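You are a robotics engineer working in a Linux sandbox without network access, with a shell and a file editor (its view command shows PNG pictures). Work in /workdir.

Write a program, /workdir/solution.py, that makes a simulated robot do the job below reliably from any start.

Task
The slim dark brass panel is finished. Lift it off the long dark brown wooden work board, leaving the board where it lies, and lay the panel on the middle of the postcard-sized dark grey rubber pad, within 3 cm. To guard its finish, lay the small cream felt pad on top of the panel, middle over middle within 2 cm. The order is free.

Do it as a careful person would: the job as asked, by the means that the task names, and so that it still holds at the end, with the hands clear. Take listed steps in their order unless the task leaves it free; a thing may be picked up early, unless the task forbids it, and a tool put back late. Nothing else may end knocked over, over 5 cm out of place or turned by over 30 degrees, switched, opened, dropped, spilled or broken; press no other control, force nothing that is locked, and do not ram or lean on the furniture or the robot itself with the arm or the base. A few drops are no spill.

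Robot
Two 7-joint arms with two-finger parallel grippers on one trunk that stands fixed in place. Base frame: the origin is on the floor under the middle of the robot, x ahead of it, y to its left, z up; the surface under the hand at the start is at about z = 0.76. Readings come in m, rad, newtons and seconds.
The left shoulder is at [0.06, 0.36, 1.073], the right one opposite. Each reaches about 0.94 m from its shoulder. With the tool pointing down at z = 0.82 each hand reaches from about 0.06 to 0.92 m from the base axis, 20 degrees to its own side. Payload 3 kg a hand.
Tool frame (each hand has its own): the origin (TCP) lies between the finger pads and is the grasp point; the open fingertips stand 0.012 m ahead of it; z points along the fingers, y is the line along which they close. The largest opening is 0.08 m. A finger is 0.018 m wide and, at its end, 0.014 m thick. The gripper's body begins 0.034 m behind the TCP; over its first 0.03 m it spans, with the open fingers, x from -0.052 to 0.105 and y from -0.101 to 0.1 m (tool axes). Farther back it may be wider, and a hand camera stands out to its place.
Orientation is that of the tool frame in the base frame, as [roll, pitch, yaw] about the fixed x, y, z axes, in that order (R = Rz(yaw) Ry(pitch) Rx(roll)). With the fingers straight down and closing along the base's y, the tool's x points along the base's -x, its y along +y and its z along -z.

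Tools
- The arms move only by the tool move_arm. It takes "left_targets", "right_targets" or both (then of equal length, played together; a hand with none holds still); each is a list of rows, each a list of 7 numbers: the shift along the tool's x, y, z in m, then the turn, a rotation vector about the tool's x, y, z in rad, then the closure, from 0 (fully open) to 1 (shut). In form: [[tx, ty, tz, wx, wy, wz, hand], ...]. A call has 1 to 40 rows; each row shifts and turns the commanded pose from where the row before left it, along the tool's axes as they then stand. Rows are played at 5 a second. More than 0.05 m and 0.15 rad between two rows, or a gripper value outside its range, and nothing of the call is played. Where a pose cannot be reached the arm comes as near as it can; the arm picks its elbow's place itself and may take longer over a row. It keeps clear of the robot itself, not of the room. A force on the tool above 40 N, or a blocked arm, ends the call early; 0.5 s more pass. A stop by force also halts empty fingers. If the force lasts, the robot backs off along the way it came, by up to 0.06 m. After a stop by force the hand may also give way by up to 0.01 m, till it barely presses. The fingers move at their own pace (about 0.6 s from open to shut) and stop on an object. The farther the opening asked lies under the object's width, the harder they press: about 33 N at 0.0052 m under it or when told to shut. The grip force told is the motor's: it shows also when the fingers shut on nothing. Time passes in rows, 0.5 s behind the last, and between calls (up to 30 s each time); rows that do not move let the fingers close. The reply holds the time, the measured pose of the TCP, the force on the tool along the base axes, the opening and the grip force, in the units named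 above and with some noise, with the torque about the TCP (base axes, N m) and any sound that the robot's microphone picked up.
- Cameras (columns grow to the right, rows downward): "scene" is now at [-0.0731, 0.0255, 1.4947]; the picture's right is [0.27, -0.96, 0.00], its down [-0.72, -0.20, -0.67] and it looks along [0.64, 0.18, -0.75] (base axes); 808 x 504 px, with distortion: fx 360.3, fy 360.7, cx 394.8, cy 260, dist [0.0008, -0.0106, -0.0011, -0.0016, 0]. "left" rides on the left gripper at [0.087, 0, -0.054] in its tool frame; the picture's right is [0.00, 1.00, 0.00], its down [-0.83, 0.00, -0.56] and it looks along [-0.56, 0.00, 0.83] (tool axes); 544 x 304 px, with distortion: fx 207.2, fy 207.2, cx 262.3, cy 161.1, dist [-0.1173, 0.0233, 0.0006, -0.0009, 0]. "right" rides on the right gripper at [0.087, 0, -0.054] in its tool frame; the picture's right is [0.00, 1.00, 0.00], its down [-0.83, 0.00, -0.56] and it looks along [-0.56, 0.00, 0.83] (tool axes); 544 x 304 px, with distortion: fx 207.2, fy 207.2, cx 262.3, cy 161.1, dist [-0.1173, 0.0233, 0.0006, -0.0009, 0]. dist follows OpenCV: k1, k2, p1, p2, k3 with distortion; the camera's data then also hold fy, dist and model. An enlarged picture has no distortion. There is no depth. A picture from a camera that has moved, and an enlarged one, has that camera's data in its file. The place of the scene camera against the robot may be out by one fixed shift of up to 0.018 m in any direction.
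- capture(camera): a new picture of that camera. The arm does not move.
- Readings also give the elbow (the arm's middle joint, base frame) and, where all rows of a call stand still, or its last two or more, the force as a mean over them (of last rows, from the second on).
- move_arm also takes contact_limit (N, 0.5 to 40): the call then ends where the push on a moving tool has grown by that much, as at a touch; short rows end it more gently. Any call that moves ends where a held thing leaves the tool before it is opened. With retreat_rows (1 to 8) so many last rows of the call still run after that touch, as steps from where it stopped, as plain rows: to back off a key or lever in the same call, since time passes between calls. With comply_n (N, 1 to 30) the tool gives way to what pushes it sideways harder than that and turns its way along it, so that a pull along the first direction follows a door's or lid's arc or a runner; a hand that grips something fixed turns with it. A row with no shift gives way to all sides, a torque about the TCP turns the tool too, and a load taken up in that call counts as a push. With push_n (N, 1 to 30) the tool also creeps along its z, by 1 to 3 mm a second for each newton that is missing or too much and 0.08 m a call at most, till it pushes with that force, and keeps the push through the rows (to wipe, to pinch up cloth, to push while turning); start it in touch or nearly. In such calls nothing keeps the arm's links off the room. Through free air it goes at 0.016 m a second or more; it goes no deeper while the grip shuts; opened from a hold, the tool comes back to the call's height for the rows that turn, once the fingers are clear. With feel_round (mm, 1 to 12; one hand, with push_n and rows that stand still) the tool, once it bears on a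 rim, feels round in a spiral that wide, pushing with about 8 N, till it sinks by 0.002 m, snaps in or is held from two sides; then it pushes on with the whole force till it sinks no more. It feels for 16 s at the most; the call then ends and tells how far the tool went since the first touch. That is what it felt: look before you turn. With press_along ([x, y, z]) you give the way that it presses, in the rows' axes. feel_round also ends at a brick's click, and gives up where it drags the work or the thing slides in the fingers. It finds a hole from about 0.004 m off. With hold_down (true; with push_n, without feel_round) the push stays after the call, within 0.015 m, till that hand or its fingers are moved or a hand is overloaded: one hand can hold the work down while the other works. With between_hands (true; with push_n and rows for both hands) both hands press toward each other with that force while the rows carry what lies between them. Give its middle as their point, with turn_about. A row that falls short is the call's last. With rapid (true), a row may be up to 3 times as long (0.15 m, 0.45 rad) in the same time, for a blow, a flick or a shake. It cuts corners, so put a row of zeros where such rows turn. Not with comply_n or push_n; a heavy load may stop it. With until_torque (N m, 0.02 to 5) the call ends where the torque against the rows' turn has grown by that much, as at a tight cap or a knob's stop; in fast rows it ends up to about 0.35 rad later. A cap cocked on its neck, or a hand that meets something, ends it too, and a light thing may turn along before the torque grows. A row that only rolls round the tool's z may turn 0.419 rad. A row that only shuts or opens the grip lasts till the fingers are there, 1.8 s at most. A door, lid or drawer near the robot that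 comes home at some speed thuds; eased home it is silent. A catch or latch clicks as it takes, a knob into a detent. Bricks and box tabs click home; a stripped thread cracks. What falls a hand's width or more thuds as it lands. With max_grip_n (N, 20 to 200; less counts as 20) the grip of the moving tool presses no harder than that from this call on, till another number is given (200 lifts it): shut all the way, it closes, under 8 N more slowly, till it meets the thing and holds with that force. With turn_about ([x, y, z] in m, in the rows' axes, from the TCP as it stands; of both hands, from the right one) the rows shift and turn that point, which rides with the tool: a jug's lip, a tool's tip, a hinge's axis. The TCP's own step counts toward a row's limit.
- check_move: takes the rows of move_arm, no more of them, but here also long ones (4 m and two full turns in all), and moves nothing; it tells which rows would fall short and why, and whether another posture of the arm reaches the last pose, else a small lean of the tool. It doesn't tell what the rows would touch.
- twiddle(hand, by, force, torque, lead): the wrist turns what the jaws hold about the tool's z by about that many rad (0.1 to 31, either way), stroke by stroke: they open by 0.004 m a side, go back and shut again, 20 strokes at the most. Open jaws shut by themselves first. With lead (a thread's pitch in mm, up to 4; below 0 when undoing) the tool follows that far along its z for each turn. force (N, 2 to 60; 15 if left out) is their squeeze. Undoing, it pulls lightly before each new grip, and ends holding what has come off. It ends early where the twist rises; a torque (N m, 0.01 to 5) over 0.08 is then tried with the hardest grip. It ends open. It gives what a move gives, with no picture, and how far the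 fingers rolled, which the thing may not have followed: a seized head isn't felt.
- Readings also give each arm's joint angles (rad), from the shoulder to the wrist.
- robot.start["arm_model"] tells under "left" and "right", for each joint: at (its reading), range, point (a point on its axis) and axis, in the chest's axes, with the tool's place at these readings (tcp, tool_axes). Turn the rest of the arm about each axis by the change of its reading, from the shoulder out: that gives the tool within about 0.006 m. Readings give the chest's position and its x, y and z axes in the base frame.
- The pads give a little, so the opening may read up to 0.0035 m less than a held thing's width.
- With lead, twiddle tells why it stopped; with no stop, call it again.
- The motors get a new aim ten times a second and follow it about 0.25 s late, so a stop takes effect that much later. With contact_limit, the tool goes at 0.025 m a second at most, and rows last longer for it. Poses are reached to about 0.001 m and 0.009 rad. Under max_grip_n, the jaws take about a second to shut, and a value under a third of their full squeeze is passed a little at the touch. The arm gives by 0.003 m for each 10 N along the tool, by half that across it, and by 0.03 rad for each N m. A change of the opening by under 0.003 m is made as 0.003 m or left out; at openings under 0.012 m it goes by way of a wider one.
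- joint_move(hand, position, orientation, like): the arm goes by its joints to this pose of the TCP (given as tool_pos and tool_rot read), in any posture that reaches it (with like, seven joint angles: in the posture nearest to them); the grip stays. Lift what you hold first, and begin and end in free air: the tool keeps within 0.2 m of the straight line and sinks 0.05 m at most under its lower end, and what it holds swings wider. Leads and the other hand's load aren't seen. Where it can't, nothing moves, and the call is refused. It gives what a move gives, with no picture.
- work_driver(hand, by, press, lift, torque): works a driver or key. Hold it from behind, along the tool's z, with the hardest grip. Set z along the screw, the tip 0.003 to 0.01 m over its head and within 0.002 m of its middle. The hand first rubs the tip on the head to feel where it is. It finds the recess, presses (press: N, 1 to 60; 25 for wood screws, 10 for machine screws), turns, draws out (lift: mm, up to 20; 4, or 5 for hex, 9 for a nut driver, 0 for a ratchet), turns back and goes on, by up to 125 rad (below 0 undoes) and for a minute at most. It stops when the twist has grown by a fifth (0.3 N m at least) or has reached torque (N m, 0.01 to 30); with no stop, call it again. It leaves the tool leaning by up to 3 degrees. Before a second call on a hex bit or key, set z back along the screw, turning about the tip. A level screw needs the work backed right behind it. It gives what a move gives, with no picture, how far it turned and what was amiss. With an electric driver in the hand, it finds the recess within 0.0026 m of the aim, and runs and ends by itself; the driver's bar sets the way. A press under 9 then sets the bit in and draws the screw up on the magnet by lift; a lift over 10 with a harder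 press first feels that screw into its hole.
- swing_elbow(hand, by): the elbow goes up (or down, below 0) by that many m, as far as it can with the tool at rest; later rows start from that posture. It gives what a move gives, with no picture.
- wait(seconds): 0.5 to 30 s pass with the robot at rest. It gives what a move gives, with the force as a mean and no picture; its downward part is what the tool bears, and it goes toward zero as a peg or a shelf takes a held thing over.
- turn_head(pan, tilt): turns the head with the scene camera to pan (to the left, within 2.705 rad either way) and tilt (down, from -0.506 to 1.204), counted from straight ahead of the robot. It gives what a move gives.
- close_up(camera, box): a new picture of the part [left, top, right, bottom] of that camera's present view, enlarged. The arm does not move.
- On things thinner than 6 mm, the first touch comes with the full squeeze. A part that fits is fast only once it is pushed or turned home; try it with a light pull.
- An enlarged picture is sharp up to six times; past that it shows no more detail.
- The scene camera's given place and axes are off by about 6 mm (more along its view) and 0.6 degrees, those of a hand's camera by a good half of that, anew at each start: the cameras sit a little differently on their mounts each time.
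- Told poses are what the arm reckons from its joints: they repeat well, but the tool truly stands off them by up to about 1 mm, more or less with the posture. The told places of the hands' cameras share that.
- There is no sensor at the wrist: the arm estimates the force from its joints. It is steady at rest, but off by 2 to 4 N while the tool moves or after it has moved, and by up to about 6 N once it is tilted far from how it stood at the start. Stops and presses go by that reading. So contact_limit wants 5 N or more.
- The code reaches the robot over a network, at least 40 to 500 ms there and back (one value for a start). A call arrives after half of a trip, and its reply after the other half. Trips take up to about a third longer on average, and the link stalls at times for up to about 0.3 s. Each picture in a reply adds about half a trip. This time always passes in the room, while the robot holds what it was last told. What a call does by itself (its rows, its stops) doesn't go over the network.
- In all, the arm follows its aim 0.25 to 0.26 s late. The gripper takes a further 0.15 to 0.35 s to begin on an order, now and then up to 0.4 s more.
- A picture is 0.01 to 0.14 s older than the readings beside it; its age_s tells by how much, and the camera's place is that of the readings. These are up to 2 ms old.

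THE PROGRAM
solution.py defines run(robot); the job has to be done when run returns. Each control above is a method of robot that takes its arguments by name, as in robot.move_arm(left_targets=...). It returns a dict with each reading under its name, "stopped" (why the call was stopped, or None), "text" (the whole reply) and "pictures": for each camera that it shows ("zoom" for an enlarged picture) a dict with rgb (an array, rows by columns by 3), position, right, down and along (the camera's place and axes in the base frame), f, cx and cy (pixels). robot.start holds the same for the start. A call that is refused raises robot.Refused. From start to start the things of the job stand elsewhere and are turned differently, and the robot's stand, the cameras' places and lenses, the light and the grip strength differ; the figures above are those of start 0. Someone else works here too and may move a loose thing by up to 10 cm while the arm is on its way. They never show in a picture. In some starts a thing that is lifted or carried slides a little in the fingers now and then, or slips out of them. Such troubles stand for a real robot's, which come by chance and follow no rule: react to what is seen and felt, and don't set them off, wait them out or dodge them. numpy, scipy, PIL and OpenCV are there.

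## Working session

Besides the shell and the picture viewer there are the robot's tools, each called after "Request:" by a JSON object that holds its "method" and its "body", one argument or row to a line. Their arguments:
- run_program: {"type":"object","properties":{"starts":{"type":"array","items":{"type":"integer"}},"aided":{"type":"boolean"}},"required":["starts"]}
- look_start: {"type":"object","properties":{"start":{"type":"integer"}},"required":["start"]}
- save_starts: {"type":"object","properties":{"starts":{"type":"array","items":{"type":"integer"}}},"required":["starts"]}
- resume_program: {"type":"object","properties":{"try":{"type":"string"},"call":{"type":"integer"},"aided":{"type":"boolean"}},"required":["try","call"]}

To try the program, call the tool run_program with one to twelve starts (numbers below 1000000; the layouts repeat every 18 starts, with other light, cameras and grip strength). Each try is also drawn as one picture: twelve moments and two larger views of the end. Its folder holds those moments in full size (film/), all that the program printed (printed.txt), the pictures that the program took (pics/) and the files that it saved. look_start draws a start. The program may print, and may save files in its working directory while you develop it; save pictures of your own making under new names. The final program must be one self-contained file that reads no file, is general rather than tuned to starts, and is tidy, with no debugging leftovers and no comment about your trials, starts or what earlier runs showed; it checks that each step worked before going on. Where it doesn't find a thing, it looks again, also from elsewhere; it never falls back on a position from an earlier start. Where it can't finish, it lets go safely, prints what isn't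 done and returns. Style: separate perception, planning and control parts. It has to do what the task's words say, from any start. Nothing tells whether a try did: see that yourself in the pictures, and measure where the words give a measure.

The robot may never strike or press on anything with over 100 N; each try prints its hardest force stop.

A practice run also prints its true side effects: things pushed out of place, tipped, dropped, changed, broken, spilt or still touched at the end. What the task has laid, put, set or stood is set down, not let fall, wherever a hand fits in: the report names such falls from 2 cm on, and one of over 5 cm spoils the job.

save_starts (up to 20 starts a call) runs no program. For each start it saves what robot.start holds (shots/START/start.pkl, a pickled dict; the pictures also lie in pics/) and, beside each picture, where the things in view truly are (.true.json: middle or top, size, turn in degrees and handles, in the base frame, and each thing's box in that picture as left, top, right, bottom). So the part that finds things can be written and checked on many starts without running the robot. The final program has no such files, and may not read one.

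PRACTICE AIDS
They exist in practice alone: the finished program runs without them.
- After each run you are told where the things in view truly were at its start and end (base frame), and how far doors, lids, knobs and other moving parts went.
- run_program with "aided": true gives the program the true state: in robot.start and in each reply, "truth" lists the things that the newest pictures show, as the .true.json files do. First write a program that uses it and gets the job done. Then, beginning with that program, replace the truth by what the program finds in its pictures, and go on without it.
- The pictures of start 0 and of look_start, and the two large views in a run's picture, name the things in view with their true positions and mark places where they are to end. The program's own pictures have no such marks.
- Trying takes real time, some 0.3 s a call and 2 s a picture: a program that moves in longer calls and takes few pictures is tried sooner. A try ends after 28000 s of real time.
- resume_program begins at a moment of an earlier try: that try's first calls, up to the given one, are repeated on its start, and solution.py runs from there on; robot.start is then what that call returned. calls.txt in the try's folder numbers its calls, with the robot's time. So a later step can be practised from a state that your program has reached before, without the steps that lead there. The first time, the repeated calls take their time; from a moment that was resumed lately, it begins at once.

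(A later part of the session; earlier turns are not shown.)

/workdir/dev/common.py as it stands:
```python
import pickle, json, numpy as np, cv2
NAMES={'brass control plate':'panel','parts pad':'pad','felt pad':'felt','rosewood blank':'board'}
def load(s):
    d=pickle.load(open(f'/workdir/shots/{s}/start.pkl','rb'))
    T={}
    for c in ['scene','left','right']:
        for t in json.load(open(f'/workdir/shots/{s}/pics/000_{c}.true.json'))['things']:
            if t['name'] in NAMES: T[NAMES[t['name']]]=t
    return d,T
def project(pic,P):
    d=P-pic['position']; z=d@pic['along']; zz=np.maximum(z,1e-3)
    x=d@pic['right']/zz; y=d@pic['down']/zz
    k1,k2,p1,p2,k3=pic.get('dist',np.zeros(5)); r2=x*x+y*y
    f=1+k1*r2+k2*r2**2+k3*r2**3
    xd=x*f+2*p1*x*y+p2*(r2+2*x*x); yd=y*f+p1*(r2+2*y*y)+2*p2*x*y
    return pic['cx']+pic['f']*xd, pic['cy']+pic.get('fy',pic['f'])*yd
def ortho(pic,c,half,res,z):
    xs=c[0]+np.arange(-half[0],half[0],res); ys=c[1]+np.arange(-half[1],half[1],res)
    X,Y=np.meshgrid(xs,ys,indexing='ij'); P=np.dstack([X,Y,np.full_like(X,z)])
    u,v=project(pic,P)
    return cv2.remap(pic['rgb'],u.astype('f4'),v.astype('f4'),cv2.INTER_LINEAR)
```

Request:
{"method": "run_program", "body": {
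  "starts": [0,3,9,11,13,20],
  "aided": true
}}

```text
start 0: the program ran to its end; ended at 75 s after 49 calls; force stops 0; side effects: none; picture: runs/007_start0/film.png
truly, at the start (base frame, m): brass control plate middle [0.58, -0.022, 0.768], turned -90.0 degrees; parts pad middle [0.654, 0.433, 0.761], turned 177.0 degrees; felt pad middle [0.627, 0.13, 0.762], turned -90.0 degrees; rosewood blank middle [0.58, -0.022, 0.763], turned -90.0 degrees; guitar pick middle [0.781, 0.358, 0.761], turned 60.0 degrees; guitar pick middle [0.783, 0.484, 0.761], turned -40.0 degrees; sanding block middle [0.82, -0.152, 0.773], turned -20.0 degrees; guitar pick middle [0.809, 0.428, 0.761], turned 10.0 degrees; guitar pick middle [0.798, 0.541, 0.761], turned -90.0 degrees; guitar jack plug middle [0.88, 0.478, 0.767], turned 177.0 degrees
truly, at the end (base frame, m): brass control plate middle [0.655, 0.433, 0.764], turned -3.0 degrees; parts pad middle [0.654, 0.434, 0.761], turned 178.0 degrees; felt pad middle [0.653, 0.433, 0.767], turned -1.0 degrees; guitar pick middle [0.781, 0.358, 0.761], turned 60.0 degrees; guitar pick middle [0.783, 0.484, 0.761], turned -40.0 degrees; guitar pick middle [0.809, 0.428, 0.761], turned 10.0 degrees; guitar pick middle [0.798, 0.541, 0.761], turned -90.0 degrees; guitar jack plug middle [0.88, 0.478, 0.767], turned 177.0 degrees; foam wax applicator middle [0.97, 0.51, 0.773]; buffing cloth middle [0.853, 0.128, 0.763], its own corners [[0.746, 0.224, 0.763], [0.754, 0.027, 0.763], [0.953, 0.035, 0.763], [0.945, 0.232, 0.763]], 100% lying open; guitar bass knob middle [0.917, 0.72, 0.819], turned to 300.0 degrees (shut 0.0, open 300.0); wax tin middle [1.065, 0.46, 0.769], turned -90.0 degrees;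 guitar lead middle [1.046, 0.236, 0.812]; guitar tone knob middle [0.966, 0.724, 0.823], turned to 300.0 degrees (shut 0.0, open 300.0)
truly, parts that move: guitar bass knob turns from 0 (shut) to 300 (open) degrees: 300 at the start, 300 to 300 on the way, 300 at the end; guitar tone knob turns from 0 (shut) to 300 (open) degrees: 300 at the start, 300 to 300 on the way, 300 at the end; guitar volume knob turns from 0 (shut) to 300 (open) degrees: 300 at the start, 300 to 300 on the way, 300 at the end
panel [0.58, -0.022, 0.768] -90.0 0
touch left [0.5799, -0.0214, 0.7792] [-3.142, 0.002, 1.565] stopped in row 13 (left hand): the force on the tool changed 23.9 gap 0.042 0.1 [-0.8, -0.1, 1.4]
close left [0.5801, -0.0212, 0.7795] [3.141, 0.003, 1.574]  25.9 gap 0.0268 32.8 [-0.9, 0.4, 0.7]
lift left [0.5804, -0.0207, 0.7997] [3.141, 0.003, 1.574]  27.2 gap 0.0268 32.8 [-1.5, 0.3, -0.6]
   held [0.58, -0.022, 0.789] -90.0 0 [0.787, 0.79]
carry left [0.6552, 0.4317, 0.8025] [3.137, 0.005, 3.079]  31.3 gap 0.0268 33.2 [-2.4, -0.2, -1.5]
   held [0.656, 0.432, 0.791] -4.0 0 [0.79, 0.793]
set left [0.6551, 0.4332, 0.7751] [-3.138, -0.002, 3.096] stopped in row 12 (left hand): the force on the tool changed 34.5 gap 0.0268 33.1 [-0.2, 0.6, 0.2]
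felt [0.627, 0.13, 0.762] -90.0 0
touch left [0.6275, 0.13, 0.7724] [3.14, 0.0, 1.567] stopped in row 15 (left hand): the force on the tool changed 57.2 gap 0.0508 0.1 [-0.4, 0.0, 0.1]
close left [0.6274, 0.1298, 0.7724] [3.142, -0.002, 1.576]  59.1 gap 0.0347 22.7 [-0.4, 0.0, -0.7]
lift left [0.6271, 0.1301, 0.8002] [3.138, 0.0, 1.567]  60.4 gap 0.0347 22.6 [-1.4, 1.0, 0.2]
   held [0.627, 0.131, 0.79] -89.0 1 [0.788, 0.792]
carry left [0.6548, 0.4339, 0.8003] [3.142, -0.004, 3.093]  63.7 gap 0.0347 22.8 [-1.1, -0.7, 0.4]
   held [0.653, 0.434, 0.79] -1.0 1 [0.788, 0.792]
set left [0.6544, 0.4325, 0.7771] [3.138, 0.005, 3.091] stopped in row 10 (left hand): the force on the tool changed 66.7 gap 0.0347 22.4 [-1.5, 1.5, 1.3]

start 3: the program ran to its end; ended at 71 s after 49 calls; force stops 0; side effects: none; picture: runs/007_start3/film.png
truly, at the start (base frame, m): brass control plate middle [0.678, -0.1, 0.768], turned -90.0 degrees; parts pad middle [0.58, 0.375, 0.761], turned -77.0 degrees; felt pad middle [0.66, 0.056, 0.762], turned -90.0 degrees; rosewood blank middle [0.678, -0.1, 0.763], turned -90.0 degrees; guitar pick middle [0.781, 0.408, 0.761], turned 60.0 degrees; guitar pick middle [0.81, 0.478, 0.761], turned 10.0 degrees; guitar pick middle [0.783, 0.534, 0.761], turned -40.0 degrees; buffing cloth middle [0.853, 0.178, 0.763], its own corners [[0.746, 0.274, 0.763], [0.754, 0.077, 0.763], [0.953, 0.085, 0.763], [0.945, 0.282, 0.763]], 100% lying open; guitar pick middle [0.798, 0.591, 0.761], turned -90.0 degrees; guitar jack plug middle [0.88, 0.528, 0.767], turned 177.0 degrees; sanding block middle [0.918, -0.23, 0.773], turned -20.0 degrees; cross screwdriver middle [0.8, -0.46, 0.775], turned -82.0 degrees
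truly, at the end (base frame, m): brass control plate middle [0.58, 0.374, 0.764], turned -77.0 degrees; parts pad middle [0.58, 0.375, 0.761], turned -77.0 degrees; felt pad middle [0.581, 0.374, 0.767], turned -73.0 degrees; guitar pick middle [0.781, 0.408, 0.761], turned 60.0 degrees; guitar pick middle [0.81, 0.478, 0.761], turned 10.0 degrees; guitar pick middle [0.783, 0.534, 0.761], turned -40.0 degrees; guitar pick middle [0.798, 0.591, 0.761], turned -90.0 degrees; buffing cloth middle [0.853, 0.178, 0.763], its own corners [[0.746, 0.274, 0.763], [0.754, 0.077, 0.763], [0.953, 0.085, 0.763], [0.945, 0.282, 0.763]], 100% lying open; guitar jack plug middle [0.88, 0.528, 0.767], turned 177.0 degrees
panel [0.678, -0.1, 0.768] -90.0 0
touch left [0.6784, -0.0999, 0.7799] [3.142, 0.0, 1.564] stopped in row 13 (left hand): the force on the tool changed 24.6 gap 0.042 0.0 [-0.2, -1.2, 0.5]
close left [0.6781, -0.0995, 0.7806] [-3.14, 0.002, 1.564]  26.6 gap 0.0269 35.9 [0.2, -2.1, -1.8]
lift left [0.678, -0.0994, 0.7995] [-3.14, -0.005, 1.572]  27.7 gap 0.0269 35.9 [0.4, -0.3, -0.8]
   held [0.678, -0.1, 0.788] -90.0 0 [0.786, 0.79]
carry left [0.5796, 0.3749, 0.7987] [3.141, 0.002, 1.802]  31.9 gap 0.0269 36.2 [1.1, -1.9, -1.6]
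   held [0.58, 0.375, 0.787] -77.0 0 [0.785, 0.789]
set left [0.58, 0.3747, 0.7756] [-3.14, 0.002, 1.802] stopped in row 10 (left hand): the force on the tool changed 34.9 gap 0.0269 36.5 [1.0, -0.3, 0.6]
felt [0.66, 0.056, 0.762] -90.0 0
touch left [0.6604, 0.0566, 0.7729] [-3.141, -0.001, 1.576] stopped in row 15 (left hand): the force on the tool changed 52.5 gap 0.0508 0.1 [-0.2, -1.6, 0.5]
close left [0.6608, 0.0564, 0.7742] [-3.142, -0.001, 1.571]  54.9 gap 0.0344 21.1 [-0.1, -0.8, -0.8]
lift left [0.6599, 0.0564, 0.799] [-3.14, -0.003, 1.571]  56.1 gap 0.0344 21.3 [1.6, -0.7, -2.2]
   held [0.661, 0.056, 0.788] -87.0 0 [0.786, 0.79]
carry left [0.5804, 0.3741, 0.7994] [3.14, 0.007, 1.794]  59.2 gap 0.0344 21.5 [1.1, -1.2, 0.4]
   held [0.581, 0.374, 0.788] -74.0 0 [0.786, 0.79]
set left [0.5806, 0.3739, 0.7788] [3.14, -0.002, 1.803] stopped in row 9 (left hand): the force on the tool changed  61.9 gap 0.0344 20.9 [-0.3, 0.5, 1.2]

start 9: the program ran to its end; ended at 75 s after 49 calls; force stops 1, the hardest at 40 N; side effects: none; picture: runs/007_start9/film.png
truly, at the start (base frame, m): brass control plate middle [0.536, -0.2, 0.768], turned -90.0 degrees; parts pad middle [0.553, 0.125, 0.761], turned 73.0 degrees; felt pad middle [0.462, -0.251, 0.762], turned -90.0 degrees; rosewood blank middle [0.536, -0.2, 0.763], turned -90.0 degrees; sanding block middle [0.776, -0.33, 0.773], turned -20.0 degrees
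truly, at the end (base frame, m): brass control plate middle [0.553, 0.125, 0.764], turned -107.0 degrees; parts pad middle [0.553, 0.125, 0.761], turned 73.0 degrees; felt pad middle [0.553, 0.127, 0.767], turned -103.0 degrees; buffing cloth middle [0.853, 0.078, 0.763], its own corners [[0.746, 0.174, 0.763], [0.754, -0.023, 0.763], [0.953, -0.015, 0.763], [0.945, 0.182, 0.763]], 100% lying open; guitar pick middle [0.781, 0.308, 0.761], turned 60.0 degrees; rosewood blank middle [0.536, -0.2, 0.763], turned -90.0 degrees; guitar pick middle [0.809, 0.378, 0.761], turned 10.0 degrees; guitar pick middle [0.783, 0.434, 0.761], turned -40.0 degrees
panel [0.536, -0.2, 0.768] -90.0 0
touch right [0.5356, -0.1993, 0.7792] [3.141, 0.002, -1.574] stopped in row 13 (right hand): the force on the tool change 24.2 gap 0.0419 0.0 [-1.0, -1.7, 0.7]
close right [0.5356, -0.1992, 0.7793] [3.141, 0.003, -1.574]  25.7 gap 0.0269 37.7 [-1.1, -1.6, 0.8]
lift right [0.5358, -0.1997, 0.8] [3.141, 0.003, -1.574]  27.1 gap 0.0269 38.2 [-0.4, -1.6, -1.6]
   held [0.536, -0.2, 0.789] -90.0 0 [0.787, 0.791]
carry right [0.5508, 0.1256, 0.7985] [-3.135, -0.005, -1.864]  30.4 gap 0.0269 37.9 [-1.0, -2.1, 0.3]
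   held [0.55, 0.125, 0.788] -107.0 0 [0.786, 0.79]
set right [0.5531, 0.1251, 0.775] [3.137, 0.002, -1.862] stopped in row 10 (right hand): the force on the tool change 33.6 gap 0.0269 38.0 [-1.7, -0.8, -0.1]
felt [0.462, -0.251, 0.762] -90.0 0
touch right [0.4619, -0.2509, 0.7725] [-3.141, -0.002, -1.571] stopped in row 15 (right hand): the force on the tool passed 56.5 gap 0.0509 0.3 [-1.1, -0.1, 1.0]
close right [0.4621, -0.2512, 0.7731] [-3.141, -0.002, -1.571]  58.4 gap 0.0342 22.1 [-1.5, -0.3, 0.7]
lift right [0.4619, -0.2511, 0.7991] [-3.141, -0.002, -1.571]  59.8 gap 0.0342 22.5 [-1.4, -1.6, -0.6]
   held [0.463, -0.25, 0.788] -86.0 0 [0.786, 0.791]
carry right [0.5537, 0.1248, 0.8018] [-3.14, -0.003, -1.865]  63.5 gap 0.0342 22.3 [-0.2, -0.8, -0.6]
   held [0.554, 0.127, 0.791] -103.0 0 [0.789, 0.793]
set right [0.5527, 0.1255, 0.7781] [3.14, 0.002, -1.868] stopped in row 11 (right hand): the force on the tool change 66.8 gap 0.0342 22.3 [-1.0, -0.6, 0.8]

start 11: the program ran to its end; ended at 70 s after 50 calls; force stops 0; side effects: none; picture: runs/007_start11/film.png
truly, at the start (base frame, m): brass control plate middle [0.587, -0.1, 0.768], turned -90.0 degrees; parts pad middle [0.484, 0.124, 0.761], turned -132.0 degrees; felt pad middle [0.594, 0.106, 0.762], turned -90.0 degrees; cross screwdriver middle [0.75, -0.46, 0.775], turned -82.0 degrees; rosewood blank middle [0.587, -0.1, 0.763], turned -90.0 degrees; sanding block middle [0.827, -0.23, 0.773], turned -20.0 degrees; flat screwdriver middle [0.805, -0.46, 0.775], turned -86.0 degrees; guitar pick middle [0.731, 0.408, 0.761], turned 60.0 degrees; pliers middle [0.888, -0.48, 0.768], turned 85.0 degrees; brass slide middle [0.98, -0.23, 0.79], turned -90.0 degrees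; buffing cloth middle [0.803, 0.178, 0.763], its own corners [[0.696, 0.274, 0.763], [0.704, 0.077, 0.763], [0.903, 0.085, 0.763], [0.895, 0.282, 0.763]], 100% lying open; buffing compound bar middle [0.975, -0.41, 0.771], turned -96.0 degrees; guitar pick middle [0.76, 0.478, 0.761], turned 10.0 degrees; guitar pick middle [0.733, 0.534, 0.761], turned -40.0 degrees
truly, at the end (base frame, m): brass control plate middle [0.484, 0.124, 0.764], turned -132.0 degrees; parts pad middle [0.484, 0.124, 0.761], turned -132.0 degrees; felt pad middle [0.486, 0.126, 0.767], turned -130.0 degrees; rosewood blank middle [0.586, -0.1, 0.763], turned -90.0 degrees; buffing cloth middle [0.803, 0.178, 0.763], its own corners [[0.696, 0.274, 0.763], [0.704, 0.077, 0.763], [0.903, 0.085, 0.763], [0.895, 0.282, 0.763]], 100% lying open; guitar pick middle [0.731, 0.408, 0.761], turned 60.0 degrees
panel [0.587, -0.1, 0.768] -90.0 0
touch right [0.587, -0.0997, 0.7791] [3.14, 0.002, -1.573] stopped in row 13 (right hand): the force on the tool change 21.6 gap 0.042 0.2 [-0.2, -0.4, 0.2]
close right [0.5872, -0.1006, 0.7791] [3.14, -0.003, -1.572]  23.6 gap 0.0267 43.2 [0.1, -0.1, -0.3]
lift right [0.5873, -0.1005, 0.8003] [3.14, -0.005, -1.572]  24.8 gap 0.0267 43.0 [1.1, -1.0, -1.7]
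   held [0.588, -0.101, 0.79] -90.0 0 [0.788, 0.791]
carry right [0.484, 0.1239, 0.8016] [3.141, 0.005, -2.299]  27.4 gap 0.0267 42.9 [-1.4, 0.7, -1.3]
   held [0.484, 0.124, 0.791] -132.0 1 [0.789, 0.793]
set right [0.4835, 0.1239, 0.7748] [3.14, 0.001, -2.306] stopped in row 12 (right hand): the force on the tool change 30.6 gap 0.0267 43.1 [0.6, -0.1, 0.5]
felt [0.594, 0.106, 0.762] -90.0 0
touch left [0.5944, 0.1065, 0.7723] [-3.14, -0.002, 1.574] stopped in row 15 (left hand): the force on the tool changed 55.4 gap 0.051 0.0 [0.5, -1.7, 3.5]
close left [0.5939, 0.1065, 0.7725] [-3.141, -0.002, 1.574]  57.3 gap 0.0345 25.5 [0.3, -0.1, 1.7]
lift left [0.5944, 0.107, 0.8004] [-3.141, -0.002, 1.574]  58.5 gap 0.0345 25.3 [-1.4, -1.0, 0.7]
   held [0.595, 0.109, 0.79] -88.0 0 [0.788, 0.793]
carry left [0.4837, 0.1246, 0.8005] [3.135, 0.004, 0.834]  60.5 gap 0.0345 25.2 [0.2, -2.0, 2.3]
   held [0.486, 0.126, 0.791] -130.0 0 [0.788, 0.793]
set left [0.4841, 0.1233, 0.7774] [-3.135, 0.003, 0.836] stopped in row 9 (left hand): the force on the tool changed  63.2 gap 0.0345 24.7 [0.3, -0.8, 2.0]

start 13: the program ran to its end; ended at 102 s after 67 calls; force stops 1, the hardest at 40 N; side effects: none; picture: runs/007_start13/film.png
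truly, at the start (base frame, m): brass control plate middle [0.43, -0.15, 0.768], turned -90.0 degrees; parts pad middle [0.387, 0.269, 0.761], turned -84.0 degrees; felt pad middle [0.572, -0.251, 0.762], turned -90.0 degrees; buffing cloth middle [0.753, 0.128, 0.763], its own corners [[0.646, 0.225, 0.763], [0.654, 0.028, 0.763], [0.853, 0.035, 0.763], [0.845, 0.232, 0.763]], 100% lying open; rosewood blank middle [0.43, -0.15, 0.763], turned -90.0 degrees; guitar pick middle [0.681, 0.358, 0.761], turned 60.0 degrees; sanding block middle [0.67, -0.28, 0.773], turned -20.0 degrees; guitar pick middle [0.709, 0.428, 0.761], turned 10.0 degrees; guitar lead middle [0.946, 0.236, 0.812]; guitar pick middle [0.683, 0.484, 0.761], turned -40.0 degrees; guitar jack plug middle [0.78, 0.478, 0.767], turned 177.0 degrees; cross screwdriver middle [0.7, -0.51, 0.775], turned -82.0 degrees; hex key middle [0.93, -0.01, 0.762], turned -80.0 degrees; guitar pick middle [0.698, 0.541, 0.761], turned -90.0 degrees; flat screwdriver middle [0.755, -0.51, 0.775], turned -86.0 degrees
truly, at the end (base frame, m): brass control plate middle [0.387, 0.269, 0.764], turned -84.0 degrees; parts pad middle [0.387, 0.269, 0.761], turned -84.0 degrees; felt pad middle [0.388, 0.269, 0.767], turned -83.0 degrees; guitar pick middle [0.681, 0.358, 0.761], turned 60.0 degrees; guitar pick middle [0.709, 0.428, 0.761], turned 10.0 degrees; guitar pick middle [0.683, 0.484, 0.761], turned -40.0 degrees; buffing cloth middle [0.753, 0.128, 0.763], its own corners [[0.646, 0.225, 0.763], [0.654, 0.028, 0.763], [0.853, 0.035, 0.763], [0.845, 0.232, 0.763]], 100% lying open; rosewood blank middle [0.43, -0.15, 0.763], turned -90.0 degrees; guitar pick middle [0.698, 0.541, 0.761], turned -90.0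 degrees
panel [0.43, -0.15, 0.768] -90.0 0
touch left [0.4306, -0.1503, 0.7794] [-3.138, -0.007, 1.571] stopped in row 13 (left hand): the force on the tool changed 21.9 gap 0.042 0.1 [-0.2, -1.7, 0.2]
close left [0.431, -0.1501, 0.78] [-3.138, -0.007, 1.571]  23.9 gap 0.0268 41.0 [0.0, -2.0, -0.9]
lift left [0.4309, -0.1501, 0.8001] [3.136, 0.001, 1.571]  25.2 gap 0.0268 41.5 [-0.2, -0.9, -0.8]
   held [0.431, -0.15, 0.788] -90.0 1 [0.786, 0.79]
carry left [0.3861, 0.2691, 0.799] [3.142, -0.002, 1.677]  29.2 gap 0.0268 41.3 [0.0, -2.2, -0.8]
   held [0.386, 0.269, 0.788] -84.0 0 [0.786, 0.79]
set left [0.3869, 0.2688, 0.7754] [-3.14, 0.002, 1.676] stopped in row 11 (left hand): the force on the tool changed 32.4 gap 0.0268 40.9 [-0.5, 0.0, 0.4]
felt [0.572, -0.251, 0.762] -90.0 0
touch right [0.5712, -0.2508, 0.7724] [-3.14, -0.003, -1.574] stopped in row 15 (right hand): the force on the tool change 55.9 gap 0.051 0.1 [1.1, 1.0, 1.7]
close right [0.571, -0.2509, 0.7727] [3.14, -0.004, -1.565] stopped in row 2 (right hand): the force on the tool passed  57.3 gap 0.039 0.1 [1.9, 1.0, 0.1]
lift right [0.5707, -0.2512, 0.8003] [-3.138, -0.002, -1.571]  58.6 gap 0.0149 0.1 [1.8, -1.3, -0.4]
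   held [0.572, -0.251, 0.762] -90.0 0 [0.76, 0.764]
carry right [0.3876, 0.2693, 0.8009] [3.14, -0.002, -1.466]  63.5 gap 0.0 24.0 [0.9, -1.4, -0.6]
   held [0.572, -0.251, 0.762] -90.0 0 [0.76, 0.764]
felt [0.572, -0.251, 0.762] -90.0 0
touch right [0.5716, -0.2514, 0.7723] [-3.138, 0.002, -1.567] stopped in row 15 (right hand): the force on the tool change 81.9 gap 0.0508 0.0 [0.9, 1.3, 1.4]
close right [0.5718, -0.2515, 0.7731] [-3.138, 0.002, -1.567]  83.8 gap 0.0348 23.1 [1.2, 1.0, 0.8]
lift right [0.572, -0.2516, 0.7997] [3.136, -0.007, -1.567]  85.1 gap 0.0348 23.8 [1.4, 1.0, -2.0]
   held [0.572, -0.252, 0.789] -89.0 1 [0.786, 0.791]
carry right [0.3889, 0.2699, 0.8006] [-3.14, 0.002, -1.468]  90.0 gap 0.0348 23.7 [2.0, -1.5, -0.3]
   held [0.389, 0.27, 0.79] -83.0 0 [0.788, 0.792]
set right [0.3882, 0.2694, 0.7783] [-3.14, 0.004, -1.468] stopped in row 10 (right hand): the force on the tool change 92.9 gap 0.0348 23.5 [2.9, -0.7, 1.0]

start 20: the program ran to its end; ended at 92 s after 66 calls; force stops 0; side effects: none; picture: runs/007_start20/film.png
truly, at the start (base frame, m): brass control plate middle [0.58, 0.079, 0.768], turned -90.0 degrees; parts pad middle [0.661, 0.502, 0.761], turned 128.0 degrees; felt pad middle [0.455, 0.176, 0.762], turned -90.0 degrees; rosewood blank middle [0.58, 0.079, 0.763], turned -90.0 degrees; sanding block middle [0.82, -0.051, 0.773], turned -20.0 degrees; buffing cloth middle [0.853, 0.178, 0.763], its own corners [[0.746, 0.274, 0.763], [0.754, 0.077, 0.763], [0.953, 0.085, 0.763], [0.945, 0.282, 0.763]], 100% lying open; guitar pick middle [0.781, 0.408, 0.761], turned 60.0 degrees
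truly, at the end (base frame, m): brass control plate middle [0.661, 0.502, 0.764], turned -52.0 degrees; parts pad middle [0.661, 0.501, 0.761], turned 128.0 degrees; felt pad middle [0.658, 0.507, 0.767], turned -48.0 degrees; guitar pick middle [0.783, 0.534, 0.761], turned -40.0 degrees; guitar pick middle [0.781, 0.408, 0.761], turned 60.0 degrees; guitar pick middle [0.81, 0.478, 0.761], turned 10.0 degrees; guitar pick middle [0.798, 0.591, 0.761], turned -90.0 degrees; guitar jack plug middle [0.88, 0.528, 0.767], turned 177.0 degrees; foam wax applicator middle [0.97, 0.56, 0.773]; guitar bass knob middle [0.917, 0.77, 0.819], turned to 300.0 degrees (shut 0.0, open 300.0); buffing cloth middle [0.853, 0.178, 0.763], its own corners [[0.746, 0.274, 0.763], [0.754, 0.077, 0.763], [0.953, 0.085, 0.763], [0.945, 0.282, 0.763]], 100% lying open; guitar tone knob middle [0.966, 0.774, 0.823], turned to 300.0 degrees (shut 0.0, open 300.0); wax tin middle [1.065, 0.51, 0.769], turned -90.0 degrees; guitar volume knob middle [0.945, 0.819, 0.825], turned to 300.0 degrees (shut 0.0, open 300.0); guitar lead middle [1.046, 0.286, 0.812]; rosewood blank middle [0.579, 0.079, 0.763], turned -90.0 degrees
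truly, parts that move: guitar bass knob turns from 0 (shut) to 300 (open) degrees: 300 at the start, 300 to 300 on the way, 300 at the end; guitar tone knob turns from 0 (shut) to 300 (open) degrees: 300 at the start, 300 to 300 on the way, 300 at the end; guitar volume knob turns from 0 (shut) to 300 (open) degrees: 300 at the start, 300 to 300 on the way, 300 at the end
panel [0.58, 0.079, 0.768] -90.0 0
touch left [0.5805, 0.0792, 0.7796] [-3.138, -0.002, 1.571] stopped in row 13 (left hand): the force on the tool changed 22.8 gap 0.0419 0.0 [-0.1, -0.7, 1.7]
close left [0.5806, 0.0793, 0.7797] [-3.138, -0.002, 1.571]  24.8 gap 0.0271 35.9 [0.5, -0.9, 1.3]
lift left [0.5799, 0.0788, 0.8001] [-3.138, -0.002, 1.57]  26.0 gap 0.0271 36.1 [0.2, -0.8, -1.0]
   held [0.58, 0.078, 0.789] -90.0 0 [0.788, 0.791]
carry left [0.6609, 0.5026, 0.7997] [3.141, 0.005, 2.234] stopped in row 15 (left hand): the held thing left the tool; 29.8 gap 0.0 25.5 [-0.5, -0.9, -0.2]
   held [0.659, 0.489, 0.764] -53.0 0 [0.762, 0.765]
panel [0.659, 0.489, 0.764] -53.0 0
touch left [0.659, 0.49, 0.775] [-3.141, 0.002, 2.22] stopped in row 15 (left hand): the force on the tool changed 44.8 gap 0.0422 0.0 [-0.3, 0.5, 0.5]
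close left [0.6591, 0.4899, 0.7749] [-3.141, 0.003, 2.211]  46.7 gap 0.0271 35.9 [0.2, 0.0, 0.3]
lift left [0.6592, 0.489, 0.8002] [3.138, -0.005, 2.22]  47.9 gap 0.0271 36.0 [-0.5, -0.7, -0.1]
   held [0.659, 0.489, 0.789] -53.0 0 [0.787, 0.791]
carry left [0.6607, 0.5017, 0.8002] [-3.138, 0.005, 2.234]  49.0 gap 0.0271 36.2 [0.0, -0.4, -0.4]
   held [0.661, 0.502, 0.789] -52.0 0 [0.787, 0.791]
set left [0.6614, 0.5026, 0.775] [3.14, -0.002, 2.234] stopped in row 11 (left hand): the force on the tool changed 52.0 gap 0.0271 35.9 [0.5, 0.4, 0.5]
felt [0.455, 0.176, 0.762] -90.0 0
touch left [0.4555, 0.1763, 0.7724] [3.136, 0.002, 1.571] stopped in row 15 (left hand): the force on the tool changed 73.2 gap 0.0508 0.2 [0.6, -0.1, 0.9]
close left [0.4554, 0.1759, 0.7727] [3.136, 0.002, 1.572]  75.6 gap 0.0343 20.8 [0.8, 0.1, -0.3]
lift left [0.4553, 0.1762, 0.8001] [-3.14, 0.003, 1.571]  77.4 gap 0.0343 21.9 [-0.8, -0.3, -1.5]
   held [0.456, 0.176, 0.79] -87.0 0 [0.788, 0.792]
carry left [0.6612, 0.502, 0.8006] [-3.14, 0.002, 2.237]  80.8 gap 0.0343 20.7 [-0.9, -0.1, -0.7]
   held [0.658, 0.507, 0.79] -48.0 1 [0.787, 0.792]
set left [0.6614, 0.5025, 0.7782] [3.138, -0.003, 2.23] stopped in row 10 (left hand): the force on the tool changed 83.5 gap 0.0343 21.0 [-1.2, -0.7, -0.2]
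```

```bash
cd /workdir; python3 -c "
import pickle,cv2,numpy as np
ims=[]
for s in (9,11,20):
    L=pickle.load(open(f'runs/007_start{s}/log.pkl','rb'))
    print(len(L),[l['tag'] for l in L])
    for l in L[:2]+L[3:9]+L[10:11]+L[-7:]:
        im=cv2.resize(l['pic']['rgb'][:,:,::-1].copy(),(400,224)); cv2.putText(im,l['tag'],(5,20),0,.6,(0,255,0),1); ims.append(im)
cv2.imwrite('my/z.png',np.vstack([np.hstack(ims[i:i+4]) for i in range(0,32,4)]))
"
```

```text
20 ['scene', 'zoom', 'around panel', 'around panel', 'over panel', 'over panel', 'held panel', 'carry panel', 'after panel', 'around panel', 'around panel', 'around felt', 'around felt', 'over felt', 'over felt', 'held felt', 'carry felt', 'after felt', 'around felt', 'around felt']
20 ['scene', 'zoom', 'around panel', 'around panel', 'over panel', 'over panel', 'held panel', 'carry panel', 'after panel', 'around panel', 'around panel', 'around felt', 'around felt', 'over felt', 'over felt', 'held felt', 'carry felt', 'after felt', 'around felt', 'around felt']
27 ['scene', 'zoom', 'around panel', 'around panel', 'over panel', 'over panel', 'held panel', 'carry panel', 'after panel', 'around panel', 'around panel', 'over panel', 'over panel', 'held panel', 'carry panel', 'after panel', 'around panel', 'around panel', 'around felt', 'around felt', 'over felt', 'over felt', 'held felt', 'carry felt', 'after felt', 'around felt', 'around felt']
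```

View /workdir/my/z.png

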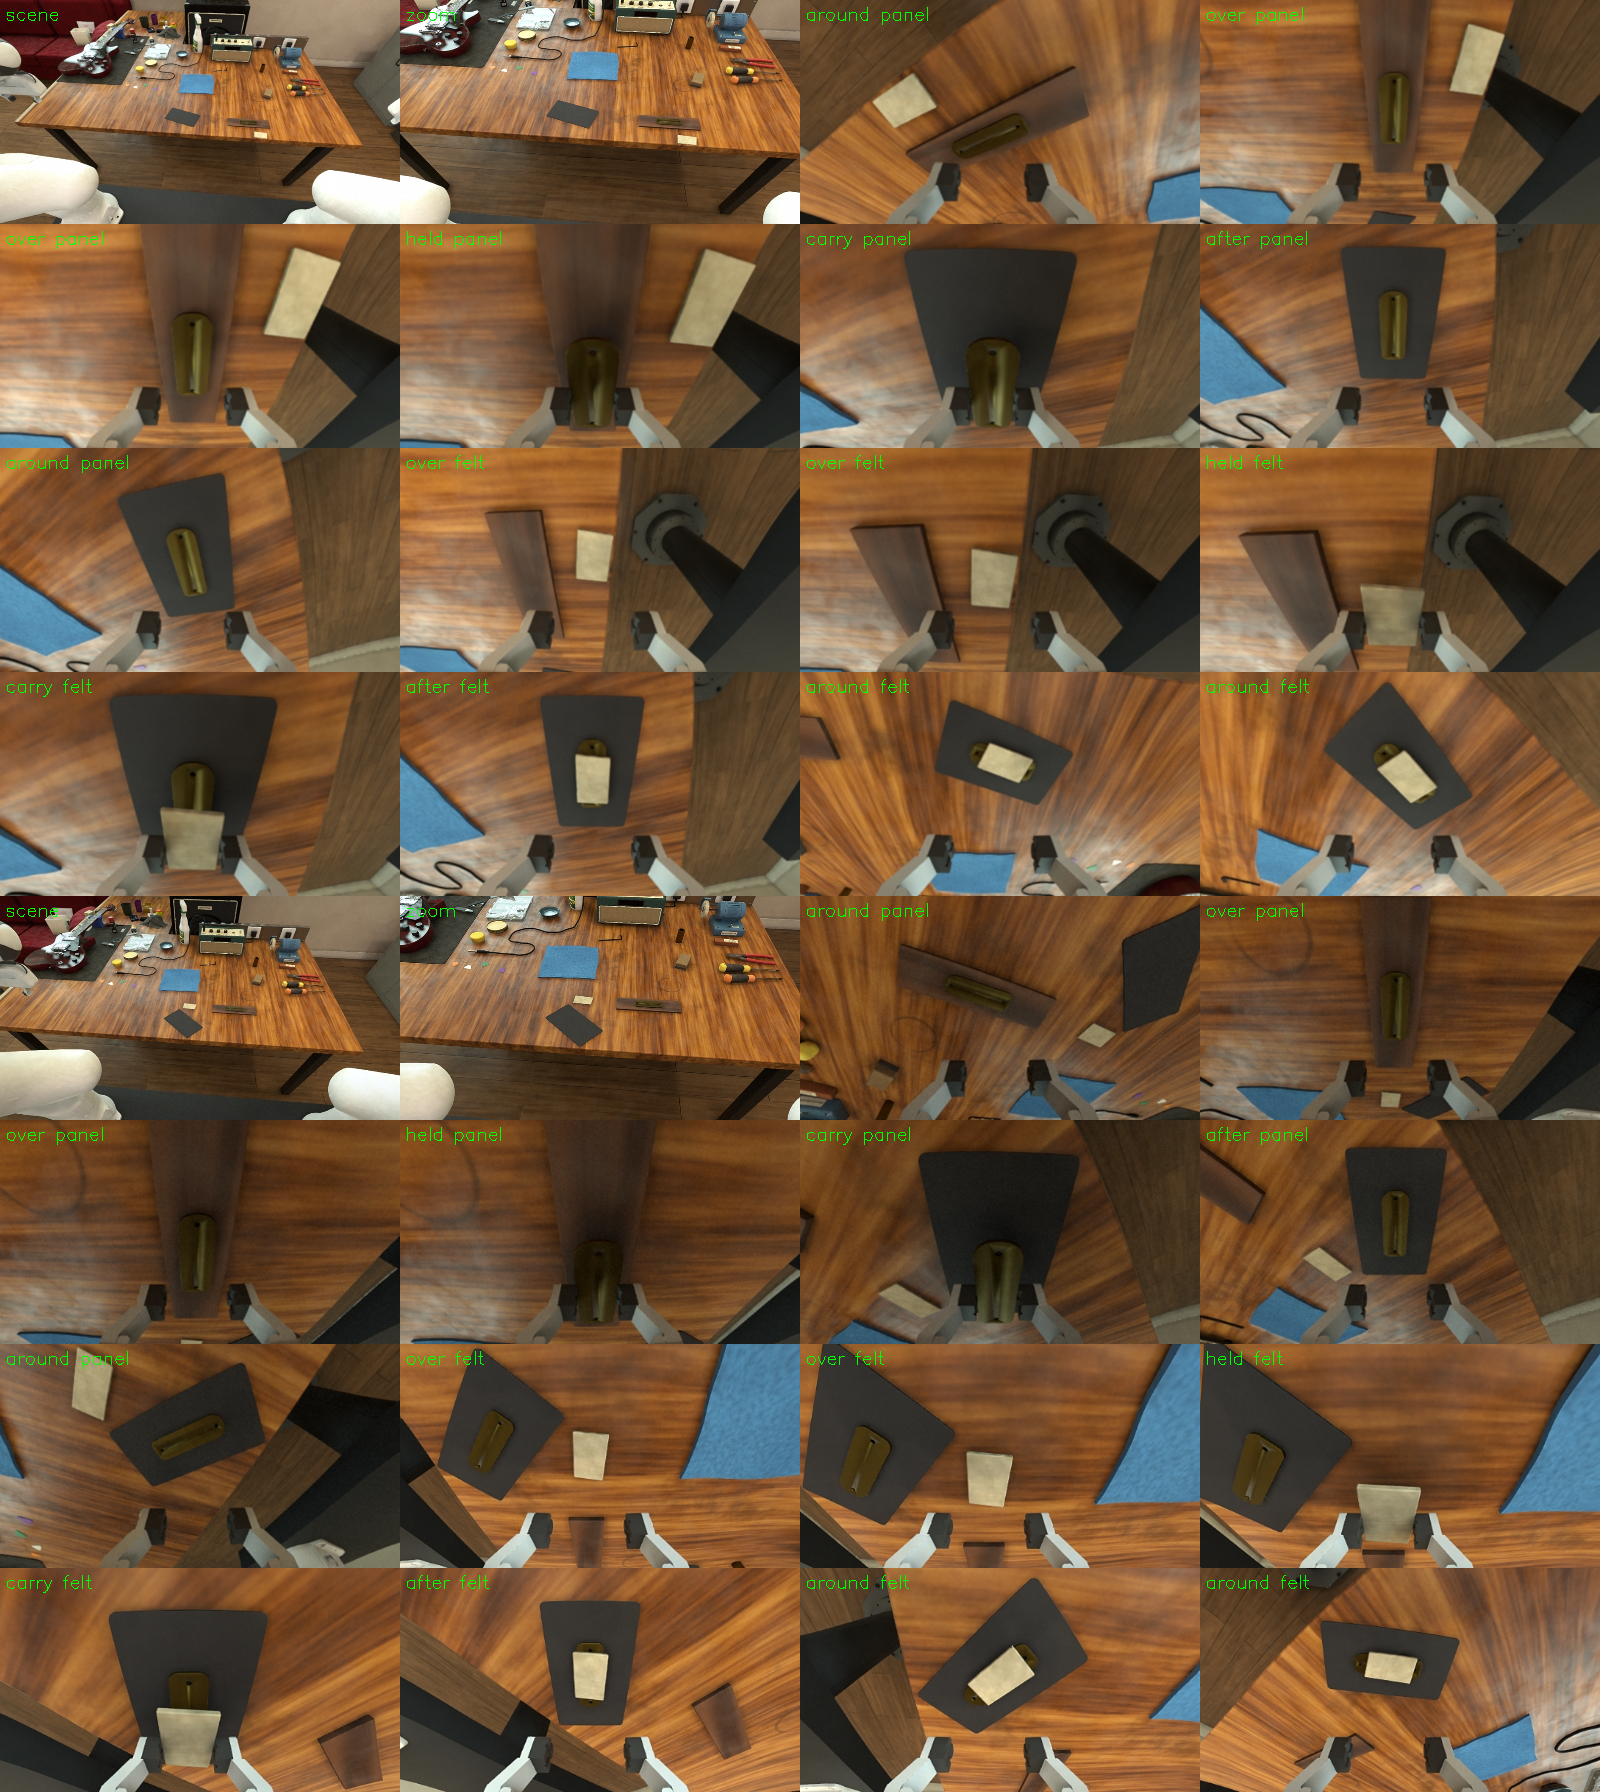

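```bash
cd /workdir; cat > dev/scatter.py <<'EOF'
import sys,glob; sys.path.insert(0,'/workdir/dev')
from common import *
def feat(rgb):
    l=np.log(rgb.astype('f4')+6)
    return np.stack([l[...,0]-l[...,1],l[...,1]-l[...,2],l[...,1]],-1)
def bench(pic):
    f=feat(cv2.resize(pic['rgb'],None,fx=.25,fy=.25,interpolation=cv2.INTER_AREA)).reshape(-1,3)
    w=f[(f[:,0]>0.2)&(f[:,1]>0.25)&(f[:,0]<0.8)&(f[:,1]<2.2*f[:,0])]
    s=w[:,0]+w[:,1]*0.5+w[:,2]*0.3
    return np.median(w[s>np.percentile(s,60)],0)
def inside(t,X,Y,m):
    a=np.radians(t['yaw']); dx=X-t['centre'][0]; dy=Y-t['centre'][1]
    return (abs(dx*np.cos(a)+dy*np.sin(a))<t['size'][0]/2+m)&(abs(-dx*np.sin(a)+dy*np.cos(a))<t['size'][1]/2+m)
S={k:[] for k in ['table','board','pad','felt','panel']}; B=[]
rng=np.random.default_rng(0)
for fn in sorted(glob.glob('/workdir/runs/007_*/log.pkl')):
  bs=[]
  for l in pickle.load(open(fn,'rb')):
    pic=l['pic']; T=l['T']; b=bench(pic); bs.append((l['hand'],b))
    if not l['hand'] or l['tag'].startswith(('held','carry')): continue
    F=feat(cv2.GaussianBlur(pic['rgb'],(0,0),1.0))-b
    c=l['pos']
    X,Y=np.meshgrid(c[0]+np.arange(-.12,.12,.002),c[1]+np.arange(-.12,.12,.002))
    for k in S:
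        if k=='table':
            m=np.ones(X.shape,bool)&(X>min(t['centre'][0] for t in T.values()))&(X<0.64); z=0.76; over=list(T)
        else:
            m=inside(T[k],X,Y,-0.006); z=T[k]['foot_top_z'][1]; over=[j for j in T if T[j]['foot_top_z'][1]>z]
        for j in over: m&=~inside(T[j],X,Y,0.012)
        if not m.any(): continue
        u,v=project(pic,np.stack([X[m],Y[m],np.full(m.sum(),z)],-1))
        ok=(u>2)&(u<540)&(v>2)&(v<195)
        if ok.sum()>20: 
            f=F[v[ok].astype(int),u[ok].astype(int)]; S[k].append(f[rng.integers(0,len(f),150)])
  for h in (None,'left','right'):
    a=np.array([b for hh,b in bs if hh==h])
    if len(a): print(fn[-16:],h,a.mean(0).round(2),a.std(0).round(3))
im=np.full((700,1500,3),255,'u1'); col={'table':(0,140,255),'board':(30,30,150),'pad':(0,0,0),'felt':(255,0,0),'panel':(0,170,0)}
for k,v in S.items():
    v=np.vstack(v); print(k,len(v)); print(np.percentile(v,[1,10,50,90,99],axis=0).round(2))
    for p in v[rng.integers(0,len(v),5000)]:
        cv2.circle(im,(int(550+p[0]*700),int(330-p[1]*400)),1,col[k]); cv2.circle(im,(int(1300+p[0]*700),int(300-p[2]*250)),1,col[k])
for x0,y0 in((550,330),(1300,300)):
    cv2.line(im,(x0,0),(x0,700),(128,128,128)); cv2.line(im,(x0-550,y0),(x0+190,y0),(128,128,128))
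cv2.imwrite('/workdir/my/z.png',im)
EOF
python3 dev/scatter.py
```

```text
7_start0/log.pkl None [0.46 0.77 4.62] [0.009 0.019 0.025]
7_start0/log.pkl left [0.48 0.71 4.52] [0.009 0.031 0.067]
_start11/log.pkl None [0.47 0.74 4.65] [0.007 0.009 0.034]
_start11/log.pkl left [0.46 0.68 4.66] [0.005 0.018 0.048]
_start11/log.pkl right [0.47 0.73 4.31] [0.014 0.029 0.052]
_start13/log.pkl None [0.48 0.73 4.59] [0.009 0.016 0.015]
_start13/log.pkl left [0.46 0.62 4.63] [0.006 0.047 0.091]
_start13/log.pkl right [0.45 0.67 4.51] [0.03  0.121 0.038]
_start20/log.pkl None [0.48 0.71 4.62] [0.011 0.032 0.059]
_start20/log.pkl left [0.47 0.66 4.62] [0.013 0.021 0.073]
7_start3/log.pkl None [0.49 0.74 4.67] [0.01  0.028 0.037]
7_start3/log.pkl left [0.49 0.66 4.63] [0.005 0.043 0.04 ]
7_start9/log.pkl None [0.46 0.69 4.74] [0.008 0.018 0.018]
7_start9/log.pkl right [0.45 0.65 4.57] [0.008 0.056 0.1  ]
table 14100
[[-0.19 -0.43 -0.46]
 [-0.08 -0.26 -0.31]
 [-0.01 -0.07 -0.08]
 [ 0.04  0.07  0.11]
 [ 0.08  0.16  0.23]]
board 4650
[[-0.32 -0.58 -0.61]
 [-0.25 -0.52 -0.55]
 [-0.17 -0.43 -0.41]
 [-0.11 -0.34 -0.26]
 [-0.06 -0.26 -0.16]]
pad 6900
[[-0.5  -0.66 -0.71]
 [-0.47 -0.62 -0.63]
 [-0.43 -0.58 -0.49]
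 [-0.39 -0.49 -0.4 ]
 [-0.37 -0.39 -0.32]]
felt 8250
[[-0.42 -0.48  0.41]
 [-0.4  -0.45  0.51]
 [-0.38 -0.41  0.62]
 [-0.36 -0.34  0.72]
 [-0.34 -0.2   0.78]]
panel 7800
[[-0.42 -0.2  -1.07]
 [-0.37 -0.01 -0.8 ]
 [-0.22  0.3  -0.63]
 [-0.18  0.45 -0.12]
 [-0.14  0.56  0.15]]
```

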